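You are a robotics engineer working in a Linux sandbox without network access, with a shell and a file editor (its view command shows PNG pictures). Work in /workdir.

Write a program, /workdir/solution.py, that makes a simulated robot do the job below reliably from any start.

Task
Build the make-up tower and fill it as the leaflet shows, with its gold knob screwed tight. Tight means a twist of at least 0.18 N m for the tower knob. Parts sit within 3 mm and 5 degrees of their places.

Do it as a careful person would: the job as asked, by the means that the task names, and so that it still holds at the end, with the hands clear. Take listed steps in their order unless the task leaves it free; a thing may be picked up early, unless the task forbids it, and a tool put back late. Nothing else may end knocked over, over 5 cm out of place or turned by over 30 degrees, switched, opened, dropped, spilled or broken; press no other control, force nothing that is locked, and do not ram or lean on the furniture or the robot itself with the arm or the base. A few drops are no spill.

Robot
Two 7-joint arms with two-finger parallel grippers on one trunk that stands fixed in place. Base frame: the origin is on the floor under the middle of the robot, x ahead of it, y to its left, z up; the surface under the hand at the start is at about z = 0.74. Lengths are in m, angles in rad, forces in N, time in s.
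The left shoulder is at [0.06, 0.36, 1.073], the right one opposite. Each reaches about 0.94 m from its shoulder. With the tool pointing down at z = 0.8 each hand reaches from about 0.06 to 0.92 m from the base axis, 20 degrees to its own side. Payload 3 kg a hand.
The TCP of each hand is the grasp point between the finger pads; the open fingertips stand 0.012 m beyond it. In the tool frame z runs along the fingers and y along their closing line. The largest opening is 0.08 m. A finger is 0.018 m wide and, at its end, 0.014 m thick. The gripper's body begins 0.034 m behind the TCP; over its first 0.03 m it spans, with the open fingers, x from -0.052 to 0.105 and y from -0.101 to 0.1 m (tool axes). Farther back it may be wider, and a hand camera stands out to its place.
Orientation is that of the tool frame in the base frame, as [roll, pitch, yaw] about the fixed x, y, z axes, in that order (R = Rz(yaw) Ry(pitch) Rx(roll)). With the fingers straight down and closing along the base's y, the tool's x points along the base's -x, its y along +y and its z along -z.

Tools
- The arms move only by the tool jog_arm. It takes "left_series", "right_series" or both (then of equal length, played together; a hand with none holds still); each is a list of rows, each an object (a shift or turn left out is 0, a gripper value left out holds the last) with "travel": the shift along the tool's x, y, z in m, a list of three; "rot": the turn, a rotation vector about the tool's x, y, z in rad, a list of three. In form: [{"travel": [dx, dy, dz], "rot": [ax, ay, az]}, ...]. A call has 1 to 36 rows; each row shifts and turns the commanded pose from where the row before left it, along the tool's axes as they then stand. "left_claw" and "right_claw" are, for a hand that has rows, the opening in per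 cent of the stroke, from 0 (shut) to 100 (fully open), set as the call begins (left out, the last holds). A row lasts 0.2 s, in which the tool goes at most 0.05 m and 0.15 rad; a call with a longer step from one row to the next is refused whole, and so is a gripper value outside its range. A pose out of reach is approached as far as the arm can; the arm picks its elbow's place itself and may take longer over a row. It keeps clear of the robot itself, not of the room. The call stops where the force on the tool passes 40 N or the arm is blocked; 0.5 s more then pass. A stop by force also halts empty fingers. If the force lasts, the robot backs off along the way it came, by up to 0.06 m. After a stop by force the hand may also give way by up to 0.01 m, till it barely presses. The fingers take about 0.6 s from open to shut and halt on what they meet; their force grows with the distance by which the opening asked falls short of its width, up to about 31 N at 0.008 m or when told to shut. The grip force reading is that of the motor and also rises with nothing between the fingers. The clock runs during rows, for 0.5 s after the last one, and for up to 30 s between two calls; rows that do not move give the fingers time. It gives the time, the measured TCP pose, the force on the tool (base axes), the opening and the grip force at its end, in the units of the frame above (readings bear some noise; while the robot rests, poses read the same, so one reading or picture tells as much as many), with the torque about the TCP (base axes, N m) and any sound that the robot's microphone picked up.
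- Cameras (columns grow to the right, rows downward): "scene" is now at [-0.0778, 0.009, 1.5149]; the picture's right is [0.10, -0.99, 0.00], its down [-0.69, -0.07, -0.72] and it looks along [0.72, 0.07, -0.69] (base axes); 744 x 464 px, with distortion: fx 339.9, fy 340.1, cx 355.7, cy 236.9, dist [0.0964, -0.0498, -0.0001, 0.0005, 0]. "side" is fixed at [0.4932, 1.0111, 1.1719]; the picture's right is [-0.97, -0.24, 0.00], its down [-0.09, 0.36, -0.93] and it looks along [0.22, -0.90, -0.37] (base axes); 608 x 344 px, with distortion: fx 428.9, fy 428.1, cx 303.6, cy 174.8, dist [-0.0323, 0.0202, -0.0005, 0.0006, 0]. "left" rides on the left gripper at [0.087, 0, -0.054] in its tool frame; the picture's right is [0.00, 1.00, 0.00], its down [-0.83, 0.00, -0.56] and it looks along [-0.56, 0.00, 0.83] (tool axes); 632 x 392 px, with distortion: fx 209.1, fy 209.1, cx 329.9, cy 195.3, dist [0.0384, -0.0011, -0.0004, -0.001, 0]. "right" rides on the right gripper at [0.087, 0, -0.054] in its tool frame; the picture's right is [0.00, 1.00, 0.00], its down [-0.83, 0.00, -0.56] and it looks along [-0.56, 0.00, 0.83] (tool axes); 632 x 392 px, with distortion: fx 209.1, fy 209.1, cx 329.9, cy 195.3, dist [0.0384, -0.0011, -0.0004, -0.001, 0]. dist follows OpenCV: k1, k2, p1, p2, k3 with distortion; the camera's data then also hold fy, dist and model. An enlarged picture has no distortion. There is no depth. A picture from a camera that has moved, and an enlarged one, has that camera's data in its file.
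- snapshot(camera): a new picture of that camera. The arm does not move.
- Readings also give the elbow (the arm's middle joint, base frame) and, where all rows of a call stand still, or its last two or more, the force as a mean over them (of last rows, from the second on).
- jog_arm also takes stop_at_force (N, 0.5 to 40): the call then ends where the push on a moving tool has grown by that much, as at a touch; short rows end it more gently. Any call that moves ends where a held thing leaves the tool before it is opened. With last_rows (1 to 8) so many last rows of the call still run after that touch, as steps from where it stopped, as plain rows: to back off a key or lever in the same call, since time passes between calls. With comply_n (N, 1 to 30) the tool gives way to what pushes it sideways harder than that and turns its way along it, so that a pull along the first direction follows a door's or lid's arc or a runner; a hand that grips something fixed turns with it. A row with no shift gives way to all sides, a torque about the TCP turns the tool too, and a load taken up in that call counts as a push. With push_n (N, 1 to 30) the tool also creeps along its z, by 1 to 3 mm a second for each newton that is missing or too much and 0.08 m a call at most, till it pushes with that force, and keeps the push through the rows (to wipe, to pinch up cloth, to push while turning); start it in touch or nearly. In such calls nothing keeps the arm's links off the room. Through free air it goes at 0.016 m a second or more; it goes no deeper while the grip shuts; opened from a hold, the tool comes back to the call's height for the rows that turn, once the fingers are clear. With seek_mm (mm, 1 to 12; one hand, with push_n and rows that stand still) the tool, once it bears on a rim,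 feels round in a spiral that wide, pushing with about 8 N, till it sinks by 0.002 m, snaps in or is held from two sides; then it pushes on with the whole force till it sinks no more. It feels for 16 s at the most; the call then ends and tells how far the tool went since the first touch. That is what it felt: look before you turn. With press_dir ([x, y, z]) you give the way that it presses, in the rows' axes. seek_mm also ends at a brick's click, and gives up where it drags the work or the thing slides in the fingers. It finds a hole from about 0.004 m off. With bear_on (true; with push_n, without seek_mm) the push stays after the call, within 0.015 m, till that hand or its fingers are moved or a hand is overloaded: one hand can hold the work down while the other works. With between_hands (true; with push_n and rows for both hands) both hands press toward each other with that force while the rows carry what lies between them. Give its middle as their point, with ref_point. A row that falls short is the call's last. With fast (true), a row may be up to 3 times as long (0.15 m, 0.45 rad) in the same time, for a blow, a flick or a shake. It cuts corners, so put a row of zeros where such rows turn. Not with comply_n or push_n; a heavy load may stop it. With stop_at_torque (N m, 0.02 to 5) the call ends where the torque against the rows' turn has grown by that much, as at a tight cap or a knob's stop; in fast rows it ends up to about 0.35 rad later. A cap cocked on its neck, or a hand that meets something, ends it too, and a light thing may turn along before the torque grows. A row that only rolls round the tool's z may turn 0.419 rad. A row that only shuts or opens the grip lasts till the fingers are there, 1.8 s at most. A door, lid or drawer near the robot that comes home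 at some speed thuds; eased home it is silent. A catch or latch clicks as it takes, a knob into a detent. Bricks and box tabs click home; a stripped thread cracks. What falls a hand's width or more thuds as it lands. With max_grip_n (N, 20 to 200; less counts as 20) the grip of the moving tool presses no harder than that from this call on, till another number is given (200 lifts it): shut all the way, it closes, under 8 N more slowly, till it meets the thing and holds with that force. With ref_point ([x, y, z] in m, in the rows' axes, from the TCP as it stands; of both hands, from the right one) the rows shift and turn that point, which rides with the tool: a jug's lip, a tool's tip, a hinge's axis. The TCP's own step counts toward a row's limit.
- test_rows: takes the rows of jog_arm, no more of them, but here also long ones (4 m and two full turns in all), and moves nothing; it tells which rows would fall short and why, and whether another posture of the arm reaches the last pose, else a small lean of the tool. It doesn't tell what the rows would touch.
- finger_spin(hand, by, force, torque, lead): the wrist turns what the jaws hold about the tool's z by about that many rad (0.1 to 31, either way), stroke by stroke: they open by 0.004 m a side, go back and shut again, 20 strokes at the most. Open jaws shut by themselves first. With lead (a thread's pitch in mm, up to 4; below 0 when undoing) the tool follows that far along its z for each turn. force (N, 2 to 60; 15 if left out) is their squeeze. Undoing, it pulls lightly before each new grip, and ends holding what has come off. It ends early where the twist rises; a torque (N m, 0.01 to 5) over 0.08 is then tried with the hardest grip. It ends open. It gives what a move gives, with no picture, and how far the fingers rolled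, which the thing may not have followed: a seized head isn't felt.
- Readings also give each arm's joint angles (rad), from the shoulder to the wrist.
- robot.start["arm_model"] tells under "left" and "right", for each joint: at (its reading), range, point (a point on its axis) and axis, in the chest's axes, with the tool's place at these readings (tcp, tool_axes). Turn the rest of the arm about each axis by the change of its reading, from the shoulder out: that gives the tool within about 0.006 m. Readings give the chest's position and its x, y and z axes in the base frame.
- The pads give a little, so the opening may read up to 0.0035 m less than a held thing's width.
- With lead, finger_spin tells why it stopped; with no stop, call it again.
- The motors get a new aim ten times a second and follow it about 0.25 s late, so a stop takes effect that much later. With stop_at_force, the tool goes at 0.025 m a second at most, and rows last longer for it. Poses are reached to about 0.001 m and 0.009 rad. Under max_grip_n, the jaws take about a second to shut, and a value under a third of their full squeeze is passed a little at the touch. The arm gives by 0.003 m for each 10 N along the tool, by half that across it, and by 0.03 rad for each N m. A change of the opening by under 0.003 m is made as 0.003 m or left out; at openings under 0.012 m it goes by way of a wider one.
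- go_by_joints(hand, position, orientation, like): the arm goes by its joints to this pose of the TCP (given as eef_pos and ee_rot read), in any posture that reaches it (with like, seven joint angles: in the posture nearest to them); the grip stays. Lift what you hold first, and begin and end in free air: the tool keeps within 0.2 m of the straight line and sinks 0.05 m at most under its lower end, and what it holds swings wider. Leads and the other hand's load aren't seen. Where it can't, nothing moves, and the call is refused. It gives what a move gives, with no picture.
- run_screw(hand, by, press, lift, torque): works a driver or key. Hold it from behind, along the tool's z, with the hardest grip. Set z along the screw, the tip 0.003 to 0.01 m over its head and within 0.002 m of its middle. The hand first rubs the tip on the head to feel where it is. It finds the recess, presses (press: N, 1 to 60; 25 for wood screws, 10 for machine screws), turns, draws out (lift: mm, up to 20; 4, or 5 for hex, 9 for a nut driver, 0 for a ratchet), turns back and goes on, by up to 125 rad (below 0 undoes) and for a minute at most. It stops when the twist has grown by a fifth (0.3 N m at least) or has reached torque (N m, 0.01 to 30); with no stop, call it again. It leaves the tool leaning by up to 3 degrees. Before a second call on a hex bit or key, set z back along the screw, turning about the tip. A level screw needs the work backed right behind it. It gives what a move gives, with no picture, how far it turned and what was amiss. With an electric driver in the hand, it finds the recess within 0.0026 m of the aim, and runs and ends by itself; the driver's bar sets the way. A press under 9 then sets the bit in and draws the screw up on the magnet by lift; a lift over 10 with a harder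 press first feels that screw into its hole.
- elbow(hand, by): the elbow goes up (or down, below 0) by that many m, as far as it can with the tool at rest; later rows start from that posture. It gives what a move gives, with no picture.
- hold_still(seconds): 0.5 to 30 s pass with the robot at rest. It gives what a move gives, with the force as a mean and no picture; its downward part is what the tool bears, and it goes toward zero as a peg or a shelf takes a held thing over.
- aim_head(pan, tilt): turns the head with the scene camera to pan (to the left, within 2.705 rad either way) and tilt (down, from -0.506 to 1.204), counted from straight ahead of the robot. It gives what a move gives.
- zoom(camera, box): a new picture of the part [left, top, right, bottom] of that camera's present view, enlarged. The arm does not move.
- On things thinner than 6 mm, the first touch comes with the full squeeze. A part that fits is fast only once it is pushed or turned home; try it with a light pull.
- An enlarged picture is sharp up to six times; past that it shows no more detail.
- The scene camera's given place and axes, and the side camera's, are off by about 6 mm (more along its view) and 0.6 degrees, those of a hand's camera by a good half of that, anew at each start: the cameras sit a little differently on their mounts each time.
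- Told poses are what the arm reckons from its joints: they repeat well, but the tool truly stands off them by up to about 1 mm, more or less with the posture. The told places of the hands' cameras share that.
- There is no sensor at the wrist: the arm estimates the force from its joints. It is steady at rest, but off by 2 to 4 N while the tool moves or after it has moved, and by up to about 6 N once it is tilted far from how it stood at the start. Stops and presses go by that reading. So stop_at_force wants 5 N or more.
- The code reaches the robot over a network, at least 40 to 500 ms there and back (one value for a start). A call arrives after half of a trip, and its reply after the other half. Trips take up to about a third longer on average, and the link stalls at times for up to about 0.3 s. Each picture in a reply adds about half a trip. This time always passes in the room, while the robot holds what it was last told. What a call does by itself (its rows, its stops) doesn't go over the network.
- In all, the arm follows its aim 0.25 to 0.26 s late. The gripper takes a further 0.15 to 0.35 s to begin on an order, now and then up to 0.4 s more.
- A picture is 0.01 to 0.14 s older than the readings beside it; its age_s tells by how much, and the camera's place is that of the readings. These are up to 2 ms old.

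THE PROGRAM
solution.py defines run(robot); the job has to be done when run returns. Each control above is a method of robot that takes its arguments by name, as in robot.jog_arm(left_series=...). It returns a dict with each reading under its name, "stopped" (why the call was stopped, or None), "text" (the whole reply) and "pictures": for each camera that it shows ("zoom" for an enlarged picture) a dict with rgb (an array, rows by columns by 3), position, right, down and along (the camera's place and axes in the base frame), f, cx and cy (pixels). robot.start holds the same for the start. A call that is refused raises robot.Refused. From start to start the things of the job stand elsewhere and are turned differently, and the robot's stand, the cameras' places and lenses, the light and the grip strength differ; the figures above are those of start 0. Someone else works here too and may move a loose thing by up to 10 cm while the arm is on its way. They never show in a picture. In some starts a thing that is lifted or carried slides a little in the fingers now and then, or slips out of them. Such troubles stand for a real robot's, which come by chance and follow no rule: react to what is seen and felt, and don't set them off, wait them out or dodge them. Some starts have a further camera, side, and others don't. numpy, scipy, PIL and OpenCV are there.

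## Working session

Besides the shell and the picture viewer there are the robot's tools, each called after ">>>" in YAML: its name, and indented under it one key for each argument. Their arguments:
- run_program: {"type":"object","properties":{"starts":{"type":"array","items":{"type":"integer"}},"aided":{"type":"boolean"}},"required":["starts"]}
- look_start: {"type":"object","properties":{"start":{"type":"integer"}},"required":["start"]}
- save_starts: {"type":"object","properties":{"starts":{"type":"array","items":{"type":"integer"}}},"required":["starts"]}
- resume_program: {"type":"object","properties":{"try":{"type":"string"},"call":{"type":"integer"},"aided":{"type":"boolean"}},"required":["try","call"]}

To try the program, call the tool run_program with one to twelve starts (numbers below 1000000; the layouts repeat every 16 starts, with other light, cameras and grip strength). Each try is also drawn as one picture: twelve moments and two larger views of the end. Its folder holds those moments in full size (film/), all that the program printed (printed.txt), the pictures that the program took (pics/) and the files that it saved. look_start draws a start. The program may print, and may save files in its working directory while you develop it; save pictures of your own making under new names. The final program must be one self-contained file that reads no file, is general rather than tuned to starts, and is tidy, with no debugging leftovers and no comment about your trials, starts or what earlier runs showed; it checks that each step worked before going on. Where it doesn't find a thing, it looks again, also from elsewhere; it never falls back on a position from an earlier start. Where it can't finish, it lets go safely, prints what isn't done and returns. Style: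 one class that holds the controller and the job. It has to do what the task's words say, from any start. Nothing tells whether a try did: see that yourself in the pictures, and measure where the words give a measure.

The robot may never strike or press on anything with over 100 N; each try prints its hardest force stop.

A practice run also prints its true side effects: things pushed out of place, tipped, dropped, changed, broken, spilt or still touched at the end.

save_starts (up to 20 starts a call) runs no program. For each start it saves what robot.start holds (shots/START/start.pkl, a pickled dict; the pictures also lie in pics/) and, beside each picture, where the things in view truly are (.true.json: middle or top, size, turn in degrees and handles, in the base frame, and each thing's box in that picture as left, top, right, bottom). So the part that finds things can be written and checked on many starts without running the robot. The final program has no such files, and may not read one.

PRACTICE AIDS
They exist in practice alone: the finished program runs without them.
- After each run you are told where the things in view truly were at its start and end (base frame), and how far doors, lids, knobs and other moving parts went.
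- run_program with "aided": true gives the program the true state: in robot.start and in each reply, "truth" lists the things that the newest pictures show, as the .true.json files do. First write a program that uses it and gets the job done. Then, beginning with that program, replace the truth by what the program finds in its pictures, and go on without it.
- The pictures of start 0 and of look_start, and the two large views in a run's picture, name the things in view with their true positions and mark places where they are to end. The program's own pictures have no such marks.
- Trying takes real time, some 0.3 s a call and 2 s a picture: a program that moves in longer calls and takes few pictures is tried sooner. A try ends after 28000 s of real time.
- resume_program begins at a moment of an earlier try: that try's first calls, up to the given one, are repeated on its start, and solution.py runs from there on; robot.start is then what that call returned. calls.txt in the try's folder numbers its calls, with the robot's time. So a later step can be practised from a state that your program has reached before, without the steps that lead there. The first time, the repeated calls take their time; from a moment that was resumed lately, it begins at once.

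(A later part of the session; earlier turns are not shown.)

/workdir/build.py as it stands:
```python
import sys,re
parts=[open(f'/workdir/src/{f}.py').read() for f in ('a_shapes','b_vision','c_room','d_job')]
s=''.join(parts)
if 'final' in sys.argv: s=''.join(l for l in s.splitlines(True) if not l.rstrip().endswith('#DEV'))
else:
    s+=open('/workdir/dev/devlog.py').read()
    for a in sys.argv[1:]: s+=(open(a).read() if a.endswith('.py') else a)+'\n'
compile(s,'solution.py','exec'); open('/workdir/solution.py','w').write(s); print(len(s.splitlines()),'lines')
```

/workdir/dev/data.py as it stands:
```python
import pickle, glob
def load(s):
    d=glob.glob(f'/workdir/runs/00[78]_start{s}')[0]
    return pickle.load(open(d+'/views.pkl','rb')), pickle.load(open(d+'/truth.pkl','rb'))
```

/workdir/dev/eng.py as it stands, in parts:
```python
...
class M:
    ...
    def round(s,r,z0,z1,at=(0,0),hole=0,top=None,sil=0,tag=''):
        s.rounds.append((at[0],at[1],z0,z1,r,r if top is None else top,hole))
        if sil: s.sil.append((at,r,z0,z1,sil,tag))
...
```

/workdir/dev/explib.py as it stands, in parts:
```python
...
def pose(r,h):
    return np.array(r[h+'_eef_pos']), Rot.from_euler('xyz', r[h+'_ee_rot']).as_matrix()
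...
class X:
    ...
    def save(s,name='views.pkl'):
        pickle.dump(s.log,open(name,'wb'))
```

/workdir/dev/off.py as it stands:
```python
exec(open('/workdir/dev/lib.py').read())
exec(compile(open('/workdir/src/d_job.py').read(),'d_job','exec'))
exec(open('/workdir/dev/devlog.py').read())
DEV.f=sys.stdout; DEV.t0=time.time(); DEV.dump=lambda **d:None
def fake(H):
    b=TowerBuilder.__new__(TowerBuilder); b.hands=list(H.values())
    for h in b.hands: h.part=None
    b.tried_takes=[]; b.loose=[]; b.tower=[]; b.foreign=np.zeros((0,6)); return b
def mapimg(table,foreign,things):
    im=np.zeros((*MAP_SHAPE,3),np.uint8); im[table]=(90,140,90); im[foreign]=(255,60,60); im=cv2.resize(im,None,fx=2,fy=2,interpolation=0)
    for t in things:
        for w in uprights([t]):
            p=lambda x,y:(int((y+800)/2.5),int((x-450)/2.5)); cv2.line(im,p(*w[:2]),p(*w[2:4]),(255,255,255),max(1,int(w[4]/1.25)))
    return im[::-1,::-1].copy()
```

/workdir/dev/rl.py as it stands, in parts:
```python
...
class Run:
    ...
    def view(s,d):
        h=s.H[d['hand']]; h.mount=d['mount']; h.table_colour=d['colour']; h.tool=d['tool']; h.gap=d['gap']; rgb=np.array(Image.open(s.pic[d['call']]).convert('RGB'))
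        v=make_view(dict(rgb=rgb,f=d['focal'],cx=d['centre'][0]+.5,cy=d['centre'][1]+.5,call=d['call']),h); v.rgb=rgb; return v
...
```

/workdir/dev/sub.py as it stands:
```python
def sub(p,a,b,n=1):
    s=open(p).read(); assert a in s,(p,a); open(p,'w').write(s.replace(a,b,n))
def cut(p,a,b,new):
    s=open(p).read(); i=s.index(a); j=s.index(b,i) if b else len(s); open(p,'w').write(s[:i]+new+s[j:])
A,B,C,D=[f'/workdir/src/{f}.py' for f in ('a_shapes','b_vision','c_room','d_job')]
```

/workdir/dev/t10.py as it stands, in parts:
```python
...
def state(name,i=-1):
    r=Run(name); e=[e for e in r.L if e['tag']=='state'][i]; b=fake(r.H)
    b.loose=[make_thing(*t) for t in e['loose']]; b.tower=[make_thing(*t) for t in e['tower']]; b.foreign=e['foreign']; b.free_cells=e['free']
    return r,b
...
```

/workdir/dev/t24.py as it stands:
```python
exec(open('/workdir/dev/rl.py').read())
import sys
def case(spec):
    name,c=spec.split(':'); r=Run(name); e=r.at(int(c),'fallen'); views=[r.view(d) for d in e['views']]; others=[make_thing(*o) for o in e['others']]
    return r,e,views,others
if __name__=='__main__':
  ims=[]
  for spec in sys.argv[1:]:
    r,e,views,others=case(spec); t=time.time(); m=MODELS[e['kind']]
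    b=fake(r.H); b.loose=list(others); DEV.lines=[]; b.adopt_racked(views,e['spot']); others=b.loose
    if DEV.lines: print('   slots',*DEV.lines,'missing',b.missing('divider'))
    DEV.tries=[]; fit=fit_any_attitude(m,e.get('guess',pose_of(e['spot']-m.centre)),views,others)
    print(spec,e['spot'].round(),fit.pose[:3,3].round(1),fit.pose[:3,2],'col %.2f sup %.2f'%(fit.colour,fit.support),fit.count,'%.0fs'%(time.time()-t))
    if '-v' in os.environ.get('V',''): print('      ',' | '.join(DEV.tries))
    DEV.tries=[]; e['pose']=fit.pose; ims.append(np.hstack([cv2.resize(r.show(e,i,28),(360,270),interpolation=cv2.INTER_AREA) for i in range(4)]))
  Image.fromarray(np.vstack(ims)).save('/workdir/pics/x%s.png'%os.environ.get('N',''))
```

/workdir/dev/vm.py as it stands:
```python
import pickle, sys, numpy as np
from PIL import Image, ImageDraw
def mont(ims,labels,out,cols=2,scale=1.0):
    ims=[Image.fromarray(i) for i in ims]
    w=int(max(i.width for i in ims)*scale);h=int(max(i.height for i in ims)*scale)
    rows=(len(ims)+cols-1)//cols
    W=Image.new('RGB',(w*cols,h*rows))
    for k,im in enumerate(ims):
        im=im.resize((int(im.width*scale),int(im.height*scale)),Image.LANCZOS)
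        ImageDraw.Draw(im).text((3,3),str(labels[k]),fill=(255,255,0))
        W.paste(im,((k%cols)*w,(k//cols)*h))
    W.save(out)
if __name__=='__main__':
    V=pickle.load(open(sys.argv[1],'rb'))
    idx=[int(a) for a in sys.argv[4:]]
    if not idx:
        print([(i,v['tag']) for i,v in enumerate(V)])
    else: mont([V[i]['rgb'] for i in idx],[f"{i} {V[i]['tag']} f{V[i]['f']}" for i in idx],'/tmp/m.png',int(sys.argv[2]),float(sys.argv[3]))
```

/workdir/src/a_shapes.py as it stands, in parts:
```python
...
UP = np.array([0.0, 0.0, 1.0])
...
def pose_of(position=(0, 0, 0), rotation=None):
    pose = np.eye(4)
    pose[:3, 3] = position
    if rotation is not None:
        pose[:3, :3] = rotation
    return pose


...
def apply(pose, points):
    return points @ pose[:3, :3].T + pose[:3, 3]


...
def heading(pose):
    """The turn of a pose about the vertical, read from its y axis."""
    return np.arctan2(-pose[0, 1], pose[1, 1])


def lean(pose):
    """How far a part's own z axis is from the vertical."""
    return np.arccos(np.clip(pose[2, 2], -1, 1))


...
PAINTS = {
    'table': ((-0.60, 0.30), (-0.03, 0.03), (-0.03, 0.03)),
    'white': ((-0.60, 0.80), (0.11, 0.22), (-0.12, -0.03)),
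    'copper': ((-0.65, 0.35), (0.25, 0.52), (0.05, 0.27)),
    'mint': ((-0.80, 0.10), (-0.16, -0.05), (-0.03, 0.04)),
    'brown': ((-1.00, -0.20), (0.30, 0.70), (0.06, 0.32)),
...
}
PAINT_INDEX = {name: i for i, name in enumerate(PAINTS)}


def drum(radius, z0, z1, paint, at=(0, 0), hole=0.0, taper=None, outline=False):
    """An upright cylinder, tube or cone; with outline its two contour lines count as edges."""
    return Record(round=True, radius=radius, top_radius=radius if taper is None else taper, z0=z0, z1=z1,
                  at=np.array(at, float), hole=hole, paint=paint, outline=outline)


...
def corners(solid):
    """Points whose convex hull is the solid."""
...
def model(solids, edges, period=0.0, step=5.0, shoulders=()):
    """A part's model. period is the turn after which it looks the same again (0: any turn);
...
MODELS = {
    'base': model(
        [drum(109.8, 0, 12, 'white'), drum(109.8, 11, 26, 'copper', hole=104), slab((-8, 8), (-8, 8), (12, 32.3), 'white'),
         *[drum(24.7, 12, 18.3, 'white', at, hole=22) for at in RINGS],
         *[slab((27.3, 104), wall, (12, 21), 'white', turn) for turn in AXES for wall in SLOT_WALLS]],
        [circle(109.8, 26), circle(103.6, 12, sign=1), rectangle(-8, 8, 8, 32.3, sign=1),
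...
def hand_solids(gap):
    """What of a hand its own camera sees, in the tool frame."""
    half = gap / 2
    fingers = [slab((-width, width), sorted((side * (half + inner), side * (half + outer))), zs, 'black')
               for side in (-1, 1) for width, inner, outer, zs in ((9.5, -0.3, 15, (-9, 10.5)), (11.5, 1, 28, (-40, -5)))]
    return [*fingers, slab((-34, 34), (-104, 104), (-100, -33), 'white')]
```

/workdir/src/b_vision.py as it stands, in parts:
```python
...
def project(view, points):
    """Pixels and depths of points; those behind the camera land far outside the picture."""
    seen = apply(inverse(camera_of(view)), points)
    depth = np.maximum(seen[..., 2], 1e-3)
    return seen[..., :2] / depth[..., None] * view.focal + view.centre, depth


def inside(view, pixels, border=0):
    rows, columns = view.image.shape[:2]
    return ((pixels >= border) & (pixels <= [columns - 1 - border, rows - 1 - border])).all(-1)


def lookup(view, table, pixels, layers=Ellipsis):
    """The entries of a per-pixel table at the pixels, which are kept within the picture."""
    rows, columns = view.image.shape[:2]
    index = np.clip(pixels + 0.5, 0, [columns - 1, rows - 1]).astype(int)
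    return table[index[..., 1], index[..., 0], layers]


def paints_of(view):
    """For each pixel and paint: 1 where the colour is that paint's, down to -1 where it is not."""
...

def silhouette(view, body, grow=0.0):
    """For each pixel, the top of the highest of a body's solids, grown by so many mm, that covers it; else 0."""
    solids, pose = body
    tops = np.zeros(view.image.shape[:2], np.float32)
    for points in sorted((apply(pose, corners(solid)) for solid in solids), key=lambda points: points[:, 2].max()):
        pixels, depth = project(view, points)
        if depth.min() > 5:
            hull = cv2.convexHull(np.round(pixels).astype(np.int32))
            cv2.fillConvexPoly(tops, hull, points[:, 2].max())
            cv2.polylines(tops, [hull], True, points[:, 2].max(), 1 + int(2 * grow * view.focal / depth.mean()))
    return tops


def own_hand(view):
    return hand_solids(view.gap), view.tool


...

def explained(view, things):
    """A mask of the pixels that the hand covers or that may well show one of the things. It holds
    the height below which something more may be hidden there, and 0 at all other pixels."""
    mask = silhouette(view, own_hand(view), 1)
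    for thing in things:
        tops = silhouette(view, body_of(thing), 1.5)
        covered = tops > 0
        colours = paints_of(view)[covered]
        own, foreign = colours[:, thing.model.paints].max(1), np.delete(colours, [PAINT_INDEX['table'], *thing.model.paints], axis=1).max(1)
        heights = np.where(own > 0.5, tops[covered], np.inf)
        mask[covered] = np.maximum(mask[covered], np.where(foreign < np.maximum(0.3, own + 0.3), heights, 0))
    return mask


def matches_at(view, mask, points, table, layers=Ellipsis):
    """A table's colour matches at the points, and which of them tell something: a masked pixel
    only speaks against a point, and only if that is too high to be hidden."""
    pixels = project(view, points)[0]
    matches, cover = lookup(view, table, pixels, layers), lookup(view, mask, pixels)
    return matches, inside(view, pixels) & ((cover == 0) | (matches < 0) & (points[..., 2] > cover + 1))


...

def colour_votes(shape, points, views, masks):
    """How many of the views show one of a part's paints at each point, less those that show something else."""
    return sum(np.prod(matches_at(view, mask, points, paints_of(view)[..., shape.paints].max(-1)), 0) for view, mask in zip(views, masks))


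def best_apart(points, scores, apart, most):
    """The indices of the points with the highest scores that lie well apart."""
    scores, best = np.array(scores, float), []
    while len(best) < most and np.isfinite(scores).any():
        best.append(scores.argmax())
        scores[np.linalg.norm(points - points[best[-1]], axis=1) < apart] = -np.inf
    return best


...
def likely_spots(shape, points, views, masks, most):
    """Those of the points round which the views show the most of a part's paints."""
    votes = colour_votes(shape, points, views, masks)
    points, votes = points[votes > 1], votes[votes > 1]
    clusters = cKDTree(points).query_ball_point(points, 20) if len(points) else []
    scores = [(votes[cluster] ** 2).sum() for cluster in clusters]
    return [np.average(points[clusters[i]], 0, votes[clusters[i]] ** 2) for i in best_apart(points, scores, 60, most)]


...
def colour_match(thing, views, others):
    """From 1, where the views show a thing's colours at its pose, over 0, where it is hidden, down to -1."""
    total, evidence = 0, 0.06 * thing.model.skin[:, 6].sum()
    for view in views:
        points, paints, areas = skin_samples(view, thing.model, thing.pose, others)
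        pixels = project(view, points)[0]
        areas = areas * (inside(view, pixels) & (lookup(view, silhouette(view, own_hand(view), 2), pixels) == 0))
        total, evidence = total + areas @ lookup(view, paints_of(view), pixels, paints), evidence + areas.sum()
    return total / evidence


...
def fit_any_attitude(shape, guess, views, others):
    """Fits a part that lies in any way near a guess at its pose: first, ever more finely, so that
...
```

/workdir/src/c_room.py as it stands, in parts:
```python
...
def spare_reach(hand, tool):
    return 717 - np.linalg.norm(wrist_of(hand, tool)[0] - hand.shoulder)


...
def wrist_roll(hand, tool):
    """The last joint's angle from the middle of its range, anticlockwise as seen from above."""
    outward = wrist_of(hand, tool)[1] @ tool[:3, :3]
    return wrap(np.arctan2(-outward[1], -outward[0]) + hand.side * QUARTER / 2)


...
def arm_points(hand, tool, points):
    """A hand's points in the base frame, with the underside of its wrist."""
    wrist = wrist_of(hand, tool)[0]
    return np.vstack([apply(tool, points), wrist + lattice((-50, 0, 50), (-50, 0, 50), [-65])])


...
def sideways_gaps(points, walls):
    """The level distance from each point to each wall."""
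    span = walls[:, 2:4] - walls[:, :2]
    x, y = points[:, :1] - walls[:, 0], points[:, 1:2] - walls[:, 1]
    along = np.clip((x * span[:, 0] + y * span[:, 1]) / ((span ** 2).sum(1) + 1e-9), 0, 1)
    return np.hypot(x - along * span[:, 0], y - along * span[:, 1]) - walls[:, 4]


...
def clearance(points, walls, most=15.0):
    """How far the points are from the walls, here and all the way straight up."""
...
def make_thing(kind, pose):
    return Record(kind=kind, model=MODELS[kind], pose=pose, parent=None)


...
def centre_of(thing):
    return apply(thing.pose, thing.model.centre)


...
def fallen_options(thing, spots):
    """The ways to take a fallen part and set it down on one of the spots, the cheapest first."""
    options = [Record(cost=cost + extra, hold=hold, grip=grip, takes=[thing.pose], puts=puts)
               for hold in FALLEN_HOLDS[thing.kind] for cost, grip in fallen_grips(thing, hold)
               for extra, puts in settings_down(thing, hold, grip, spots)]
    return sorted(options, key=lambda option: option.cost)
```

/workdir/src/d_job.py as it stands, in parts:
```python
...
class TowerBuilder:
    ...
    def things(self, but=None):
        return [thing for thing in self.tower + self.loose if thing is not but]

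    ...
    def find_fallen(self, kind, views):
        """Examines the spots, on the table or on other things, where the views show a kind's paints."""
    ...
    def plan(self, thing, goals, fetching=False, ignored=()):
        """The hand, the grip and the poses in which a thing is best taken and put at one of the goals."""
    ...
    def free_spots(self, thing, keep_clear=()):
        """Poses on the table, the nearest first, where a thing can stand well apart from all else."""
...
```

```bash
cd /workdir && python build.py final && python dev/dg.py 024 | sed -E 's/ (pot|bot|lip)[LR](~0\.[0-9])?\.//g' | cut -c1-420 | awk 'length>0' | head -70
```

```text
2012 lines
start4  basL. potL DROP@695,236,780
  !78 the pot has slipped out of the fingers [F102 pot 699,238,741 z1.0 0.75/0.86] potL
  !105 a large tier has been moved [F129 pot 751,483,741 z1.0 0.72/0.90] colR~0.6 DROP@921,-270,793
  !233 the column has slipped out of the fingers [F259 col 922,-267,740 z1.0 0.71/0.86] colR~0.8. larL~0.2 DROP@696,78,854
  !295 the large tier has slipped out of the fingers [F353 lar 729,161,769 z0.9 0.72/0.90] larL{0.3>0.0,0.2>0.2}. [F385 lar 787,268,740 z1.0 0.73/0.90] larL. botR
  !418 the bottle has slipped out of the fingers [F444 bot 800,-356,740 z1.0 0.62/0.87] smaR DROP@816,-233,787
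  !547 the small tier has slipped out of the fingers [F590 sma 816,-232,740 z1.0 0.68/0.84] smaR. knoR DROP@702,-121,779
  !666 the knob has slipped out of the fingers [F690 kno 702,-119,759 z-1.0 0.61/0.85] knoR{3.1>1.9,0.5>0.8}. [F722 kno 639,-198,754 z0.0 0.67/0.67] knoR{1.6>0.3,0.8>0.5}. [F755 kno 740,-201,741 z1.0 0.60/0.84] knoR(9.4) sp18 sp15 sp3 tw[-3.24 -2.82] tw[0.16 0.07] lipR
  !823 the lipstick has slipped out of the fingers [F847 lip 792,-347,740 z1.0 0.55/0.79] tw[-0.2 -0.07] min pot-13
start5  basR. potL~0.4 DROP@710,-42,855
  !171 the pot has slipped out of the fingers [F226 pot 715,-42,771 z0.3 0.48/0.85] potR{1.2>0.0,0.4>0.8}. [F259 pot 668,-483,740 z1.0 0.74/0.83] colR DROP@658,-276,822
  !292 the column has slipped out of the fingers [F345 col 647,-264,756 z0.0 0.66/0.88] [F357 lip 594,-269,740 z1.0 0.45/0.77] colR{1.6>1.6,0.2>0.2}. [F410 col 684,-440,755 z0.0 0.62/0.82] colR{1.6>0.0,0.5>1.1}. [F442 col 703,-497,740 z1.0 0.63/0.89] colR. larL DROP@811,376,855
  !476 the large tier has slipped out of the fingers [F502 lar 809,376,740 z1.0 0.70/0.86] larL. botR DROP@712,-33,895
  !584 the bottle has slipped out of the fingers [F639 bot 574,-67,843 z0.9 -0.06/0.26] [F652 bot 571,-2,840 z0.8 -0.00/0.24] [F664 bot 588,59,883 z0.9 -0.03/0.23] [F677 bot 618,693,740 z-0.1 -0.04/0.24] botR~0.2(-1.5)
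  !701 no bottle is to be seen [F754 bot 577,-63,857 z0.8 -0.06/0.25] [F769 bot 569,-33,840 z0.8 -0.02/0.25] [F781 bot 583,54,881 z1.0 -0.05/0.23] [F797 bot 588,-52,841 z1.0 -0.14/0.31] !797 [F847 bot 570,-66,848 z0.9 -0.06/0.28] [F861 bot 571,-0,838 z0.8 -0.01/0.24] [F873 bot 604,49,880 z-0.2 -0.11/0.34] [F887 bot 584,-56,851 z1.0 -0.13/0.34] !887 [F939 bot 572,-61,842 z0.9 -0.03/0.28] [F955 bot 571,-29,844 z0.8 -0.
start6  basL. potL DROP@655,176,855
  !120 the pot has slipped out of the fingers [F144 pot 649,173,740 z1.0 0.73/0.89] colR~0.6 DROP@909,-246,854
  !246 the column has slipped out of the fingers [F271 col 910,-248,740 z1.0 0.72/0.92] colR~0.4. larL DROP@844,312,799
  !305 the large tier has slipped out of the fingers [F330 lar 846,314,740 z1.0 0.72/0.88] larL. botR DROP@721,-109,815
  !432 the bottle has slipped out of the fingers [F487 bot 727,-103,755 z-0.0 0.63/0.70] botR{1.6>1.6,0.2>0.0}. [F521 bot 797,-397,753 z0.0 0.68/0.69] botR{1.6>0.0,0.5>1.1}. [F554 bot 732,-473,740 z1.0 0.60/0.88] smaR~0.6 DROP@893,-137,790
  !587 the small tier has slipped out of the fingers [F611 sma 896,-136,740 z1.0 0.68/0.89] smaR~0.6. knoR DROP@663,15,939
  !646 the knob has slipped out of the fingers [F669 kno 571,-122,753 z0.1 0.62/0.64] knoR{1.5>1.6,0.1>0.0}. [F701 kno 718,-388,755 z0.0 0.68/0.77] knoR{1.6>0.3,0.8>0.5}<SLID@718>. [F734 kno 698,-424,740 z1.0 0.65/0.91] knoR(9.1) sp18 sp15 sp3 tw[-6.35 -6.19] tw[0.57 0.54] lipR DROP@796,-260,827
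  !856 the lipstick has slipped out of the fingers [F911 lip 782,-252,750 z0.0 0.73/0.74] lipR{1.6>0.0,0.8>0.8}. [F947 lip 728,-302,740 z1.0 0.50/0.73] tw[-0.14 -0.17] min pot-10
start7  colL. basL. potL DROP@686,248,855
  !121 the pot has slipped out of the fingers [F145 pot 687,248,741 z1.0 0.73/0.88] colL DROP@607,-148,791
  !224 the column has slipped out of the fingers [F276 col 602,-148,756 z0.0 0.73/0.89] colR{1.6>0.0,0.8>0.8}. [F331 col 756,-418,740 z1.0 0.61/0.87] colR. larL~0.8 DROP@944,491,780
  !365 the large tier has slipped out of the fingers [F390 lar 943,495,740 z1.0 0.75/0.88] larL~0.8 !399 [F423 lar 792,268,740 z1.0 0.73/0.90] larL. botR DROP@674,-190,819
  !458 the bottle has slipped out of the fingers [F512 bot 654,-184,755 z-0.0 0.70/0.66] botR{1.6>0.0,0.9>0.7}<SLID@528>. [F549 bot 732,-383,740 z1.0 0.60/0.91] botR(-1.3) smaR~0.4 DROP@689,68,938
  !648 the small tier has slipped out of the fingers [F672 sma 948,-21,740 z1.0 0.67/0.85]
  !672 there is no way to take the small tier to its plac !679 !683 !687 !691 !695 !699 !703
start8  potL
  !52 the pot is not where it was [F77 pot 706,151,740 z1.0 0.71/0.86] basR~0.4. potL DROP@690,80,854
  !181 the pot has slipped out of the fingers [F237 pot 830,137,761 z0.0 0.54/0.76] potL{1.6>0.3,0.7>0.6}. [F271 pot 786,521,740 z1.0 0.72/0.90] colR DROP@648,-355,800
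  !329 the column has slipped out of the fingers [F354 col 646,-355,740 z1.0 0.62/0.85] colR(18.7). larL~0.2 DROP@800,179,855
  !393 the large tier has slipped out of the fingers [F419 lar 800,177,740 z1.0 0.70/0.86] larL. botR DROP@624,-269,812
  !499 the bottle has slipped out of the fingers [F554 bot 612,-266,754 z-0.0 0.71/0.66] botR{1.6>1.6,0.1>0.0}. [F586 bot 705,-553,754 z-0.0 0.73/0.64] botR{1.6>0.0,0.9>0.7}. [F623 bot 736,-573,740 z1.0 0.60/0.81] smaR~0.4. smaR DROP@768,-563,799
  !701 the small tier has slipped out of the fingers [F725 sma 767,-563,740 z1.0 0.65/0.80] smaR. knoR DROP@810,-225,820
  !758 the knob has slipped out of the fingers [F782 kno 811,-226,759 z-1.0 0.68/0.78] knoR{3.1>1.9,0.5>0.7}<SLID@796>(-8.7) [F816 kno 692,-401,753 z-0.1 0.63/0.47] knoR{1.6>0.3,0.5>0.8}<SLID@832>(-15.4) [F848 kno 652,-410,754 z-0.0 0.67/0.80] knoR{1.6>0.3,0.5>0.8}. [F880 kno 649,-406,740 z1.0 0.63/0.82] knoR(8.2) sp18 sp15 sp5 tw[-4.88 -4.7 ] tw[ 0.09 -0.01] lipR DROP@675,-23,949
  !951 the lipstick has slipped out of the fingers [F1005 lip 951,-225,749 z0.0 0.48/0.61]
  !1073 there is no way to take the lipstick to its place [F1127 lip 951,-225,750 z0.0 0.48/0.62] !1127 [F1176 lip 951,-225,749 z0.0 0.46/0.66] !1176 [F1225 lip 951,-225,750 z-0.0 0.47/0.67] !1225 [F1275 lip 668,-67,780 z0.2 0.00/1.00] [F1287 lip 952,-225,749 z0.0 0.47/0.64] !1287 [F1337 lip 951,-225,750 z-0.0 0.49/0.67] !1337
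start9  basL~0.2. potL DROP@700,263,854
  !101 the pot has slipped out of the fingers [F125 pot 698,261,741 z1.0 0.74/0.87] colR DROP@642,-141,818
  !208 the column has slipped out of the fingers [F234 col 642,-141,740 z1.0 0.57/0.91] colR. larL DROP@831,279,854
  !269 the large tier has slipped out of the fingers [F295 lar 829,277,740 z1.0 0.71/0.87] larL. botR<SLID@332>. botR DROP@627,-314,779
  !351 the bottle has slipped out of the fingers [F376 bot 626,-314,740 z1.0 0.58/0.91] botR<SLID@413>. smaR DROP@676,2,938
  !454 the small tier has slipped out of the fingers [F509 sma 982,236,788 z-0.8 0.74/0.24] [F521 sma 950,158,809 z-0.3 0.38/0.26] [F533 sma 963,265,802 z-0.7 0.66/0.21] [F545 sma 672,8,910 z0.9 -0.08/0.83]
  !545 no small tier is to be seen [F596 sma 964,245,789 z-0.6 0.64/0.32] [F609 sma 984,134,773 z0.8 0.14/0.25] [F621 sma 960,265,790 z-0.7 0.57/0.26] [F633 sma 672,8,911 z0.9 -0.11/0.81] !633 [F683 sma 965,252,791 z-0.7 0.70/0.24] [F695 sma 984,140,763 z0.9 0.08/0.27] [F707 sma 971,263,783 z-0.7 0.65/0.24] [F719 sma 672,8,910 z0.9 -0.11/0.81] !719 [F772 sma 986,239,785 z-0.9 0.58/0.35] [F784 sma 982,146,775 z-0.7 0.
```

```bash
cd /workdir && cat > dev/t29.py <<'E'
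__name__='x'
exec(open('/workdir/dev/t10.py').read())
ims=[]
for name,kind in (('024_start7','small tier'),('024_start8','lipstick')):
    r,b=state(name); DEV.calls=0
    th=[t for t in b.loose if t.kind==kind][0]; print(name,th.pose[:3,3],th.pose[:3,2],heading(th.pose))
    spots=b.free_spots(th); print([s[:2,3] for s in spots])
    d=sideways_gaps(centre_of(th)[None],b.foreign)[0]; print('foreign',b.foreign[d.argmin()],d.min())
    p=b.plan(th,spots,True); print('plan',p.cost)
    f=b.foreign; b.foreign=f[:0]; p=b.plan(th,spots,True); print('without foreign',p.cost)
    if p.cost<np.inf: DEV.plan(b,p)
    m=[e for e in r.L if e['tag']=='map'][-1]; ims.append(mapimg(m['table'],m['foreign'],b.things()))
a=np.vstack(ims)
fs=[np.array(Image.open(sorted(glob.glob(f'/workdir/runs/024_start{s}/film/*'))[-1]).convert('RGB')) for s in (7,8)]
print(sorted(os.listdir('/workdir/runs/024_start7/film')),fs[0].shape)
fs=[np.array(Image.open(f'/workdir/runs/024_start{s}/film.png').convert('RGB'))[640:920,100:640] for s in (7,8)]
Image.fromarray(np.hstack([a,np.vstack(fs)])).save('/workdir/pics/x.png')
E
python dev/t29.py
```

```text
024_start7 [947.128 -20.943 741.124] [-0.001  0.     1.   ] 0.5862945290300001
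[array([ 697.5, -167.5]), array([792.5, 282.5]), array([ 797.5, -332.5]), array([797.5, 322.5])]
foreign [1017.5  -42.5 1017.5  -42.5   10.  1040. ] 63.60898695390247
plan inf
without foreign inf
024_start8 [ 950.666 -224.753  750.098] [ 0.272  0.962 -0.008] 1.2904938301168754
[array([ 792.5, -257.5]), array([ 782.5, -217.5]), array([ 797.5, -297.5]), array([ 797.5, -337.5])]
foreign [ 997.5 -192.5  997.5 -192.5   10.  1040. ] 27.22600872558273
plan inf
without foreign inf
['00_0s.png', '01_40s.png', '02_107s.png', '03_151s.png', '04_218s.png', '05_324s.png', '06_406s.png', '07_648s.png', '08_897s.png', '09_1119s.png', '10_1309s.png', '11_1483s.png'] (400, 640, 3)
```

View /workdir/pics/x.png

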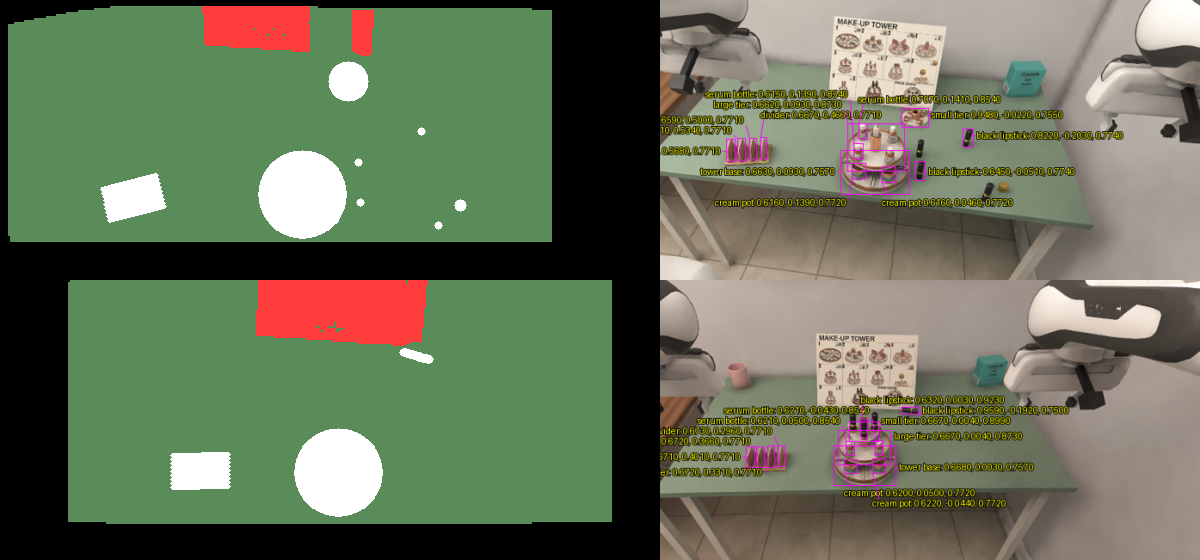

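```bash
cd /workdir && cat > dev/t30.py <<'E'
exec(open('/workdir/dev/rl.py').read())
ims=[]
for name,c,at in (('024_start5',652,(700,3,841)),('024_start9',545,(678,3,923))):
    r=Run(name); e=r.at(c,'fallen'); S=[s for s in r.L if s['tag']=='survey' and s['call']<c][-1]
    row=[]
    for d in e['views'][:4]:
        v=r.view(d); row.append(cv2.resize(v.rgb,(300,240),interpolation=cv2.INTER_AREA))
    ims.append(np.hstack(row)); row=[]
    for d in S['views']:
        v=r.view(d); p,dep=project(v,np.array([at],float))
        if inside(v,p,20)[0]:
            s=70*v.focal/dep[0]/75; M=np.array([[s,0,p[0,0]-75*s],[0,s,p[0,1]-75*s]]); row.append(cv2.warpAffine(v.rgb,M,(150,150),flags=cv2.WARP_INVERSE_MAP|cv2.INTER_CUBIC))
    print(name,len(row),len(S['views'])); row=(row+[0*row[0]]*8)[:8]; ims.append(np.hstack(row))
Image.fromarray(np.vstack(ims)).save('/workdir/pics/x.png')
E
python dev/t30.py
```

```text
024_start5 8 16
024_start9 4 16
```

View /workdir/pics/x.png

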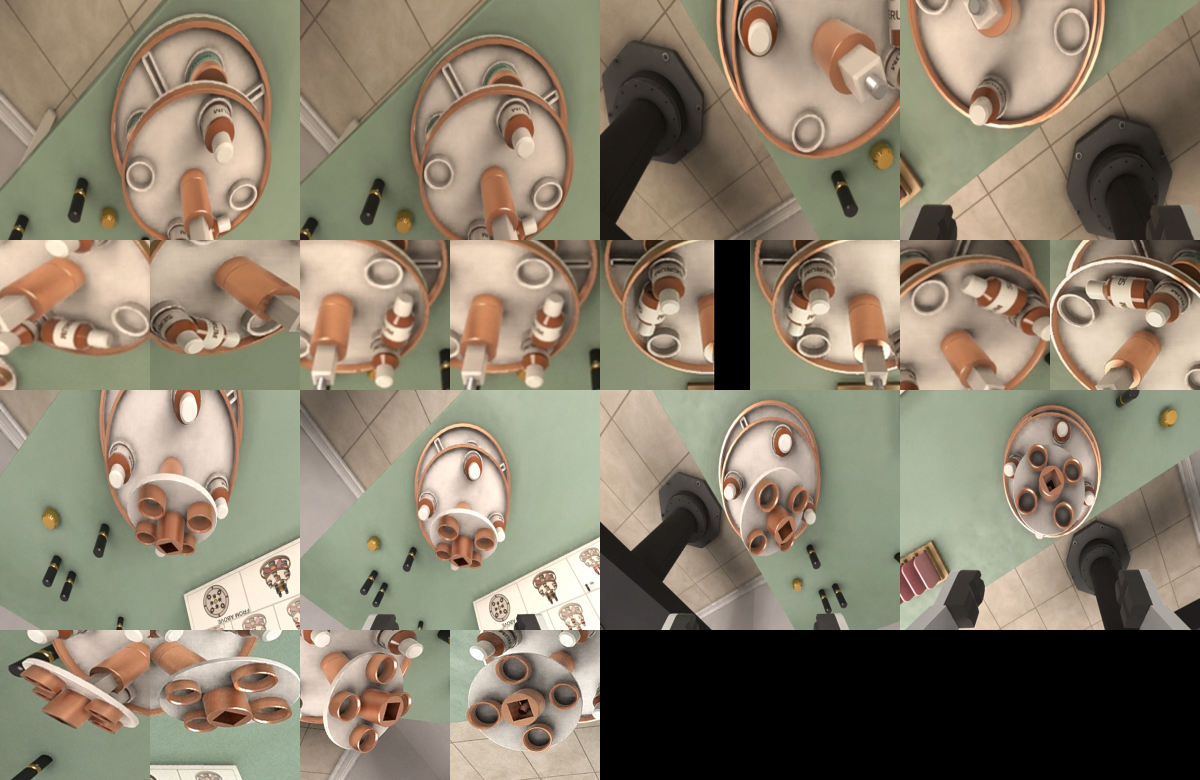

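```bash
cd /workdir && grep -n "silhouette" src/*.py dev/lib.py dev/devlog.py; python - <<'E'
import sys
sys.path.insert(0,'dev')
from sub import *
cut(B,"def silhouette(view, body","def own_hand(view):",'''def coverage(view, solid, pose, grow):
    """The box of the picture round a solid, and in it 2 within grow (mm) of its outline and else 1 where it is."""
    pixels, depth = project(view, apply(pose, corners(solid)))
    margin = int(grow * view.focal / depth.mean()) if depth.min() > 5 else -np.inf
    low, high = np.clip([pixels.min(0) - margin - 1, pixels.max(0) + margin + 2], 0, view.image.shape[1::-1]).astype(int)
    cover = np.zeros(np.maximum(high - low, 0)[::-1], np.uint8)
    if cover.size:
        outlines = [cv2.convexHull(np.float32(pixels - low))]
        if solid.round and solid.hole:
            rims = project(view, apply(pose, corners(drum(solid.hole, solid.z0, solid.z1, None, solid.at))))[0] - low
            outlines.append(cv2.intersectConvexConvex(*[cv2.convexHull(np.float32(rim)) for rim in np.split(rims, 2)])[1])
        for outline, filling in zip(outlines, (1, 0)):
            if outline is not None:
                cv2.fillConvexPoly(cover, np.int32(outline + 0.5), filling)
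                cv2.polylines(cover, [np.int32(outline + 0.5)], True, 2, 1 + 2 * margin)
    return np.s_[low[1]:high[1], low[0]:high[0]], cover


def hand_mask(view):
    """The pixels that the camera's own hand covers."""
    mask = np.zeros(view.image.shape[:2], bool)
    for solid in hand_solids(view.gap):
        box, cover = coverage(view, solid, view.tool, 1.5)
        mask[box] |= cover > 0
    return mask


''')
cut(B,"def explained(view, things):","def matches_at(",'''def explained(view, things):
    """A mask of the pixels that the hand covers or that may well show one of the things. It holds
    the height below which something more may be hidden there, and 0 at all other pixels."""
    tops, expected = np.zeros(view.image.shape[:2], np.float32), np.zeros(view.image.shape[:2], np.uint16)
    solids = [(apply(thing.pose, corners(solid))[:, 2], solid, thing.pose) for thing in things for solid in thing.model.solids]
    for heights, solid, pose in sorted(solids, key=lambda entry: entry[0].max()):
        box, cover = coverage(view, solid, pose, 1.5)
        expected[box][(cover == 1) & (tops[box] < heights.min() + 1)] = 0
        expected[box][cover > 0] |= 1 << PAINT_INDEX[solid.paint]
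        tops[box][cover > 0] = heights.max()
    covered = tops > 0
    colours, is_own = paints_of(view)[covered], (expected[covered][:, None] >> np.arange(len(PAINTS), dtype=np.uint16)) & 1
    own, foreign = (np.where(is_own == wanted, colours, -1)[:, PAINT_INDEX['table'] + 1:].max(1) for wanted in (1, 0))
    tops[covered] = np.where(foreign > np.maximum(0.3, own + 0.3), 0, np.where(own > 0.5, tops[covered], np.inf))
    return np.where(hand_mask(view), np.inf, tops)


''')
sub(B,"(lookup(view, silhouette(view, own_hand(view), 2), pixels) == 0))","~lookup(view, hand_mask(view), pixels))")
E
cat > dev/t31.py <<'E'
exec(open('/workdir/dev/rl.py').read())
ims=[]
for name,c,at,kind in (('024_start5',652,(700,3,841),'bottle'),('024_start9',545,(678,3,923),'small tier')):
    r=Run(name); e=r.at(c,'fallen'); S=[s for s in r.L if s['tag']=='survey' and s['call']<c][-1]; others=[make_thing(*o) for o in e['others']]
    row=[];row2=[]
    for d in S['views']:
        v=r.view(d); p,dep=project(v,np.array([at],float))
        if inside(v,p,20)[0]:
            paints_of(v); t=time.time(); m=explained(v,others); dt=time.time()-t
            im=v.rgb.copy(); im[m>0]=im[m>0]//3; im[np.isinf(m),2]=150
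            good=(m==0)&(paints_of(v)[...,[k for k in MODELS[kind].paints if k!=1]].max(-1)>0); im[good]=(255,255,0)
            s=130*v.focal/dep[0]/150; M=np.array([[s,0,p[0,0]-150*s],[0,s,p[0,1]-150*s]]); row.append(cv2.warpAffine(im,M,(300,300),flags=cv2.WARP_INVERSE_MAP|cv2.INTER_LINEAR))
    print(name,len(row),dt); row=row[::2] if len(row)>4 else row; ims.append(np.hstack(row[:4]))
Image.fromarray(np.vstack(ims)).save('/workdir/pics/x.png')
E
python dev/t31.py
```

```text
src/b_vision.py:49:def silhouette(view, body, grow=0.0):
src/b_vision.py:297:    mask = silhouette(view, own_hand(view), 1)
src/b_vision.py:299:        tops = silhouette(view, body_of(thing), 1.5)
src/b_vision.py:412:        areas = areas * (inside(view, pixels) & (lookup(view, silhouette(view, own_hand(view), 2), pixels) == 0))
024_start5 8 0.026055335998535156
024_start9 4 0.024289369583129883
```

View /workdir/pics/x.png

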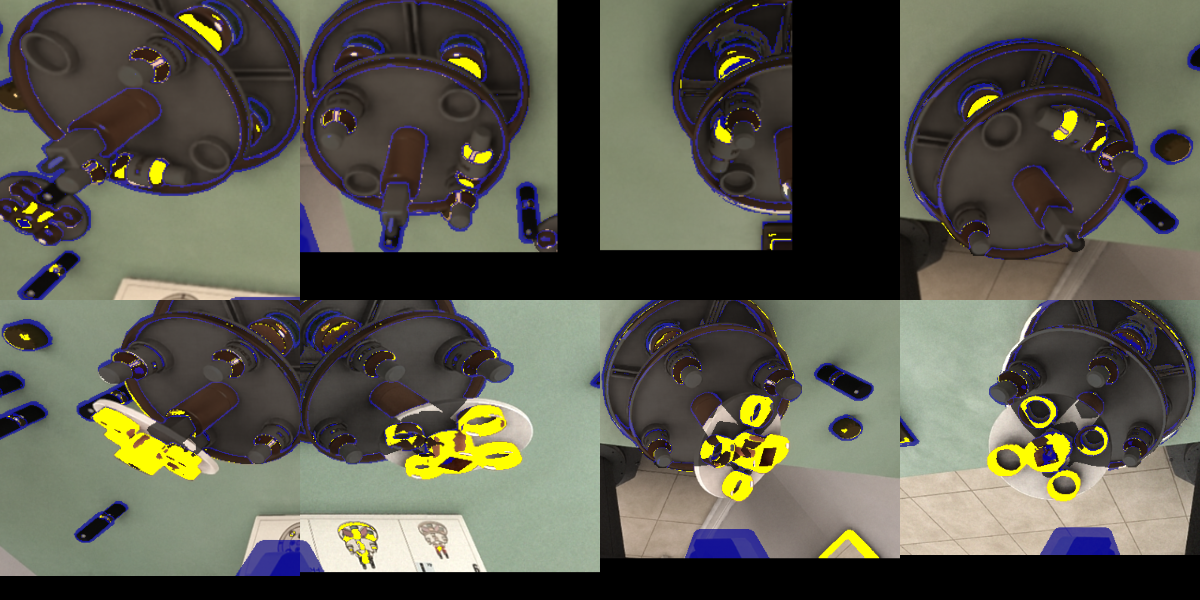

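```bash
cd /workdir && python - <<'E'
import sys
sys.path.insert(0,'dev')
from sub import *
sub(A,'''PAINT_INDEX = {name: i for i, name in enumerate(PAINTS)}
''','''PAINT_INDEX = {name: i for i, name in enumerate(PAINTS)}
IN_SHADE = {'copper': 'brown', 'gold': 'brown', 'wood': 'brown'}
''')
sub(B,"|= 1 << PAINT_INDEX[solid.paint]\n","|= 1 << PAINT_INDEX[solid.paint] | 1 << PAINT_INDEX[IN_SHADE.get(solid.paint, solid.paint)]\n")
cut(B,"def colour_votes(","def best_apart",'''def colour_votes(shape, points, views, masks, white=1.0):
    """How many of the views show one of a part's paints at each point, less those that show
    something else. white is the most that a white pixel counts."""
    most = np.where(np.equal(shape.paints, PAINT_INDEX['white']), np.float32(white), np.float32(1))
    return sum(np.prod(matches_at(view, mask, points, np.minimum(paints_of(view)[..., shape.paints], most).max(-1)), 0)
               for view, mask in zip(views, masks))


''')
sub(B,'''    """Those of the points round which the views show the most of a part's paints."""
    votes = colour_votes(shape, points, views, masks)''','''    """Those of the points round which the views show the most of a part's paints. White, which
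    is all over the room, counts neither way."""
    votes = colour_votes(shape, points, views, masks, white=0)''')
E
cat > dev/t32.py <<'E'
# candidate spots of find_fallen on recorded surveys:  run:call(of a fallen entry)
exec(open('/workdir/dev/rl.py').read())
import sys
for spec in sys.argv[1:]:
    name,cs=spec.split(':'); r=Run(name)
    for c in map(int,cs.split(',')):
        e=r.at(c,'fallen'); S=[s for s in r.L if s['tag']=='survey' and s['call']<c][-1]; b=fake(r.H); b.loose=[make_thing(*o) for o in e['others']]
        b.table=[m for m in r.L if m['tag']=='map' and m['call']<c][-1]['table']; views=[r.view(d) for d in S['views']]; out=[]
        b.examine=lambda t: out.append(centre_of(t).round().astype(int).tolist()); t=time.time()
        b.find_fallen(e['kind'],views); print(name,c,e['kind'],len(views),'found',apply(e['pose'],MODELS[e['kind']].centre).round(),'spots',*out,'%.0fs'%(time.time()-t))
E
(python dev/t32.py 024_start5:639,226,345 024_start9:509 024_start4:353 023_start50:201,613 > /tmp/a.txt 2>&1 & python dev/t32.py 024_start6:487,911 024_start7:276,512 024_start8:237,554,1005 023_start45:402 > /tmp/b.txt 2>&1; wait); cat /tmp/a.txt /tmp/b.txt; python dev/t24.py 024_start9:545 023_start50:201 024_start5:226 024_start4:353
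```

```text
024_start5 639 bottle 16 found [562. -66. 864.] spots [723, -10, 837] [723, 37, 785] [722, -52, 792] [722, 74, 747] 2s
024_start5 226 pot 16 found [691. -46. 779.] spots [686, -48, 772] [585, 233, 752] [704, -6, 746] [681, -91, 746] 2s
024_start5 345 column 16 found [ 618. -235.  756.] spots [632, -248, 756] [632, -189, 794] [588, 235, 762] [689, -180, 757] 1s
024_start9 509 small tier 16 found [986. 236. 783.] spots [679, 2, 924] [651, -72, 847] [672, 47, 887] [708, -22, 885] 1s
024_start4 353 large tier 16 found [730. 164. 779.] spots [731, 167, 786] [727, 237, 756] [785, 223, 755] [779, 101, 793] 2s
023_start50 201 pot 16 found [655. -48. 773.] spots [662, -47, 764] [646, 394, 761] [949, -298, 748] [891, -264, 750] 1s
023_start50 613 bottle 16 found [ 678. -247.  754.] spots [697, -252, 757] [628, -18, 834] [642, 32, 883] [628, 92, 848] 1s
024_start6 487 bottle 16 found [744. -84. 754.] spots [734, -97, 755] [618, 98, 869] [708, -30, 838] [565, 80, 785] 1s
024_start6 911 lipstick 16 found [ 752. -234.  750.] spots [743, -227, 749] [672, -30, 760] [751, 28, 753] [727, -35, 751] 2s
024_start7 276 column 16 found [ 634. -175.  756.] spots [637, -178, 757] [666, -64, 855] [630, 452, 756] [706, -117, 771] 1s
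024_start7 512 bottle 16 found [ 631. -175.  754.] spots [649, -183, 756] [678, 72, 960] 1s
024_start8 237 pot 16 found [805. 141. 761.] spots [805, 132, 756] [969, -346, 776] [959, -457, 764] [853, -277, 754] 1s
024_start8 554 bottle 16 found [ 588. -257.  753.] spots [606, -263, 755] [649, -25, 917] [633, -81, 874] [702, 338, 771] 1s
024_start8 1005 lipstick 16 found [ 961. -190.  749.] spots [950, -212, 750] [723, -65, 755] [664, -63, 770] [758, -2, 752] 1s
023_start45 402 divider 16 found [743. 524. 759.] spots [738, 506, 757] [760, 554, 750] [693, 31, 792] [662, 76, 791] 1s
024_start9:545 [652.  12. 931.] [672.5   7.8 910.5] [ 0.323 -0.327  0.888] col 0.31 sup 0.84 1534 7s
023_start50:201 [659. -49. 771.] [646.2 -48.4 796.6] [ 0.354  0.006 -0.935] col 0.39 sup 0.82 277 5s
024_start5:226 [707. -49. 770.] [714.9 -41.9 770.6] [-0.933 -0.156  0.323] col 0.73 sup 0.85 420 5s
024_start4:353 [767. 192. 757.] [729.1 160.6 769.1] [0.075 0.321 0.944] col 0.73 sup 0.90 1649 10s
```

```bash
cd /workdir && cat > dev/t33.py <<'E'
__name__='x'
exec(open('/workdir/dev/t10.py').read())
r,b=state('024_start5',3+1); DEV.calls=0
print([(t.kind,t.pose[:3,3].round()) for t in b.tower if t.kind in('bottle','large tier')],[(t.kind) for t in b.loose])
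e=r.at(639,'fallen'); S=[s for s in r.L if s['tag']=='survey' and s['call']<639][-1]; views=[r.view(d) for d in S['views']]
m=MODELS['bottle']; fit=fit_any_attitude(m,pose_of(np.array([723,-10,837])-m.centre),[v for v in views if inside(v,project(v,np.array([[700,3,841.]]))[0],20)[0]],[make_thing(*o) for o in e['others']])
print(fit.pose[:3,3],fit.pose[:3,2],apply(fit.pose,UP*27),fit.colour,fit.support)
th=make_thing('bottle',fit.pose); b.loose.append(th); full=list(b.tower); bottles=[t for t in full if t.kind=='bottle']
for drop in ([],bottles[:1],bottles[1:2],bottles[2:],bottles):
    b.tower=[t for t in full if t not in drop]; t=time.time(); p=b.plan(th,b.free_spots(th),True); print([d.pose[:2,3].round() for d in drop],p.cost,round(time.time()-t))
    if p.cost<np.inf: DEV.plan(b,p)
E
python dev/t33.py | cut -c1-250
```

```text
[('large tier', array([662.,   2., 822.])), ('bottle', array([709., -45., 827.])), ('bottle', array([615.,  49., 827.])), ('bottle', array([615., -44., 827.]))] ['small tier', 'rack', 'divider', 'divider', 'divider', 'divider', 'lipstick', 'lipstick'
[716.922 -28.023 841.25 ] [ 0.21   0.978 -0.006] [722.604  -1.629 841.095] 0.39173684358399224 0.7885338345864662
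[] inf 3
[array([709., -45.])] inf 3
[array([615.,  49.])] inf 3
[array([615., -44.])] inf 4
[array([709., -45.]), array([615.,  49.]), array([615., -44.])] inf 3
```

```bash
cd /workdir && cat >> dev/t33.py <<'E'
E
cat > dev/t34.py <<'E'
__name__='x'
exec(open('/workdir/dev/t10.py').read())
r,b=state('024_start5',4); DEV.calls=0
z=np.array([0.21,0.978,-0.006]); x=np.cross(UP,z); x/=np.linalg.norm(x); z/=np.linalg.norm(z)
th=make_thing('bottle',pose_of((716.9,-28,841.25),np.array([x,np.cross(z,x),z]).T)); b.loose.append(th)
b.tower=[t for t in b.tower if t.kind!='bottle' or t.pose[0,3]<700]
walls=b.walls(th); walls[walls[:,5]<843,5]-=4.5; rows=[]
for o in fallen_options(th,b.free_spots(th)):
    for h in b.hands:
        tool=th.pose@o.grip; pts=arm_points(h,tool,o.hold.points); c=clearance(pts,walls)
        rows.append((c,o,h,tool,pts))
for c,o,h,tool,pts in sorted(rows,key=lambda r:-r[0])[:8]:
    i=np.argmin([clearance(pts,w[None]) for w in walls])
    print(round(c,1),round(o.cost,1),o.hold.height,o.hold.flat,h.name,'lean',round(lean(tool@np.diag([1,-1,-1,1])),2),'roll',round(wrist_roll(h,tool),2),round(spare_reach(h,tool)),walls[i].round().tolist(),len(o.puts),pts[:,2].min().round(1))
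E
python dev/t34.py
```

```text
2.8 31.0 27 z left lean 1.1 roll 1.17 -178 [709.0, -45.0, 709.0, -45.0, 17.0, 832.0] 20 820.9
2.8 31.0 27 z right lean 1.1 roll -1.6 -135 [709.0, -45.0, 709.0, -45.0, 17.0, 832.0] 20 820.9
2.8 31.0 27 z left lean 1.1 roll -1.97 -178 [709.0, -45.0, 709.0, -45.0, 17.0, 832.0] 20 776.1
2.8 31.0 27 z right lean 1.1 roll 1.54 -135 [709.0, -45.0, 709.0, -45.0, 17.0, 832.0] 20 776.1
2.5 30.1 27 z left lean 1.0 roll 1.14 -160 [709.0, -45.0, 709.0, -45.0, 17.0, 832.0] 20 827.7
2.5 30.1 27 z right lean 1.0 roll -1.56 -119 [709.0, -45.0, 709.0, -45.0, 17.0, 832.0] 20 827.7
2.5 30.1 27 z left lean 1.0 roll -2.01 -160 [709.0, -45.0, 709.0, -45.0, 17.0, 832.0] 20 785.9
2.5 30.1 27 z right lean 1.0 roll 1.58 -119 [709.0, -45.0, 709.0, -45.0, 17.0, 832.0] 20 785.9
```

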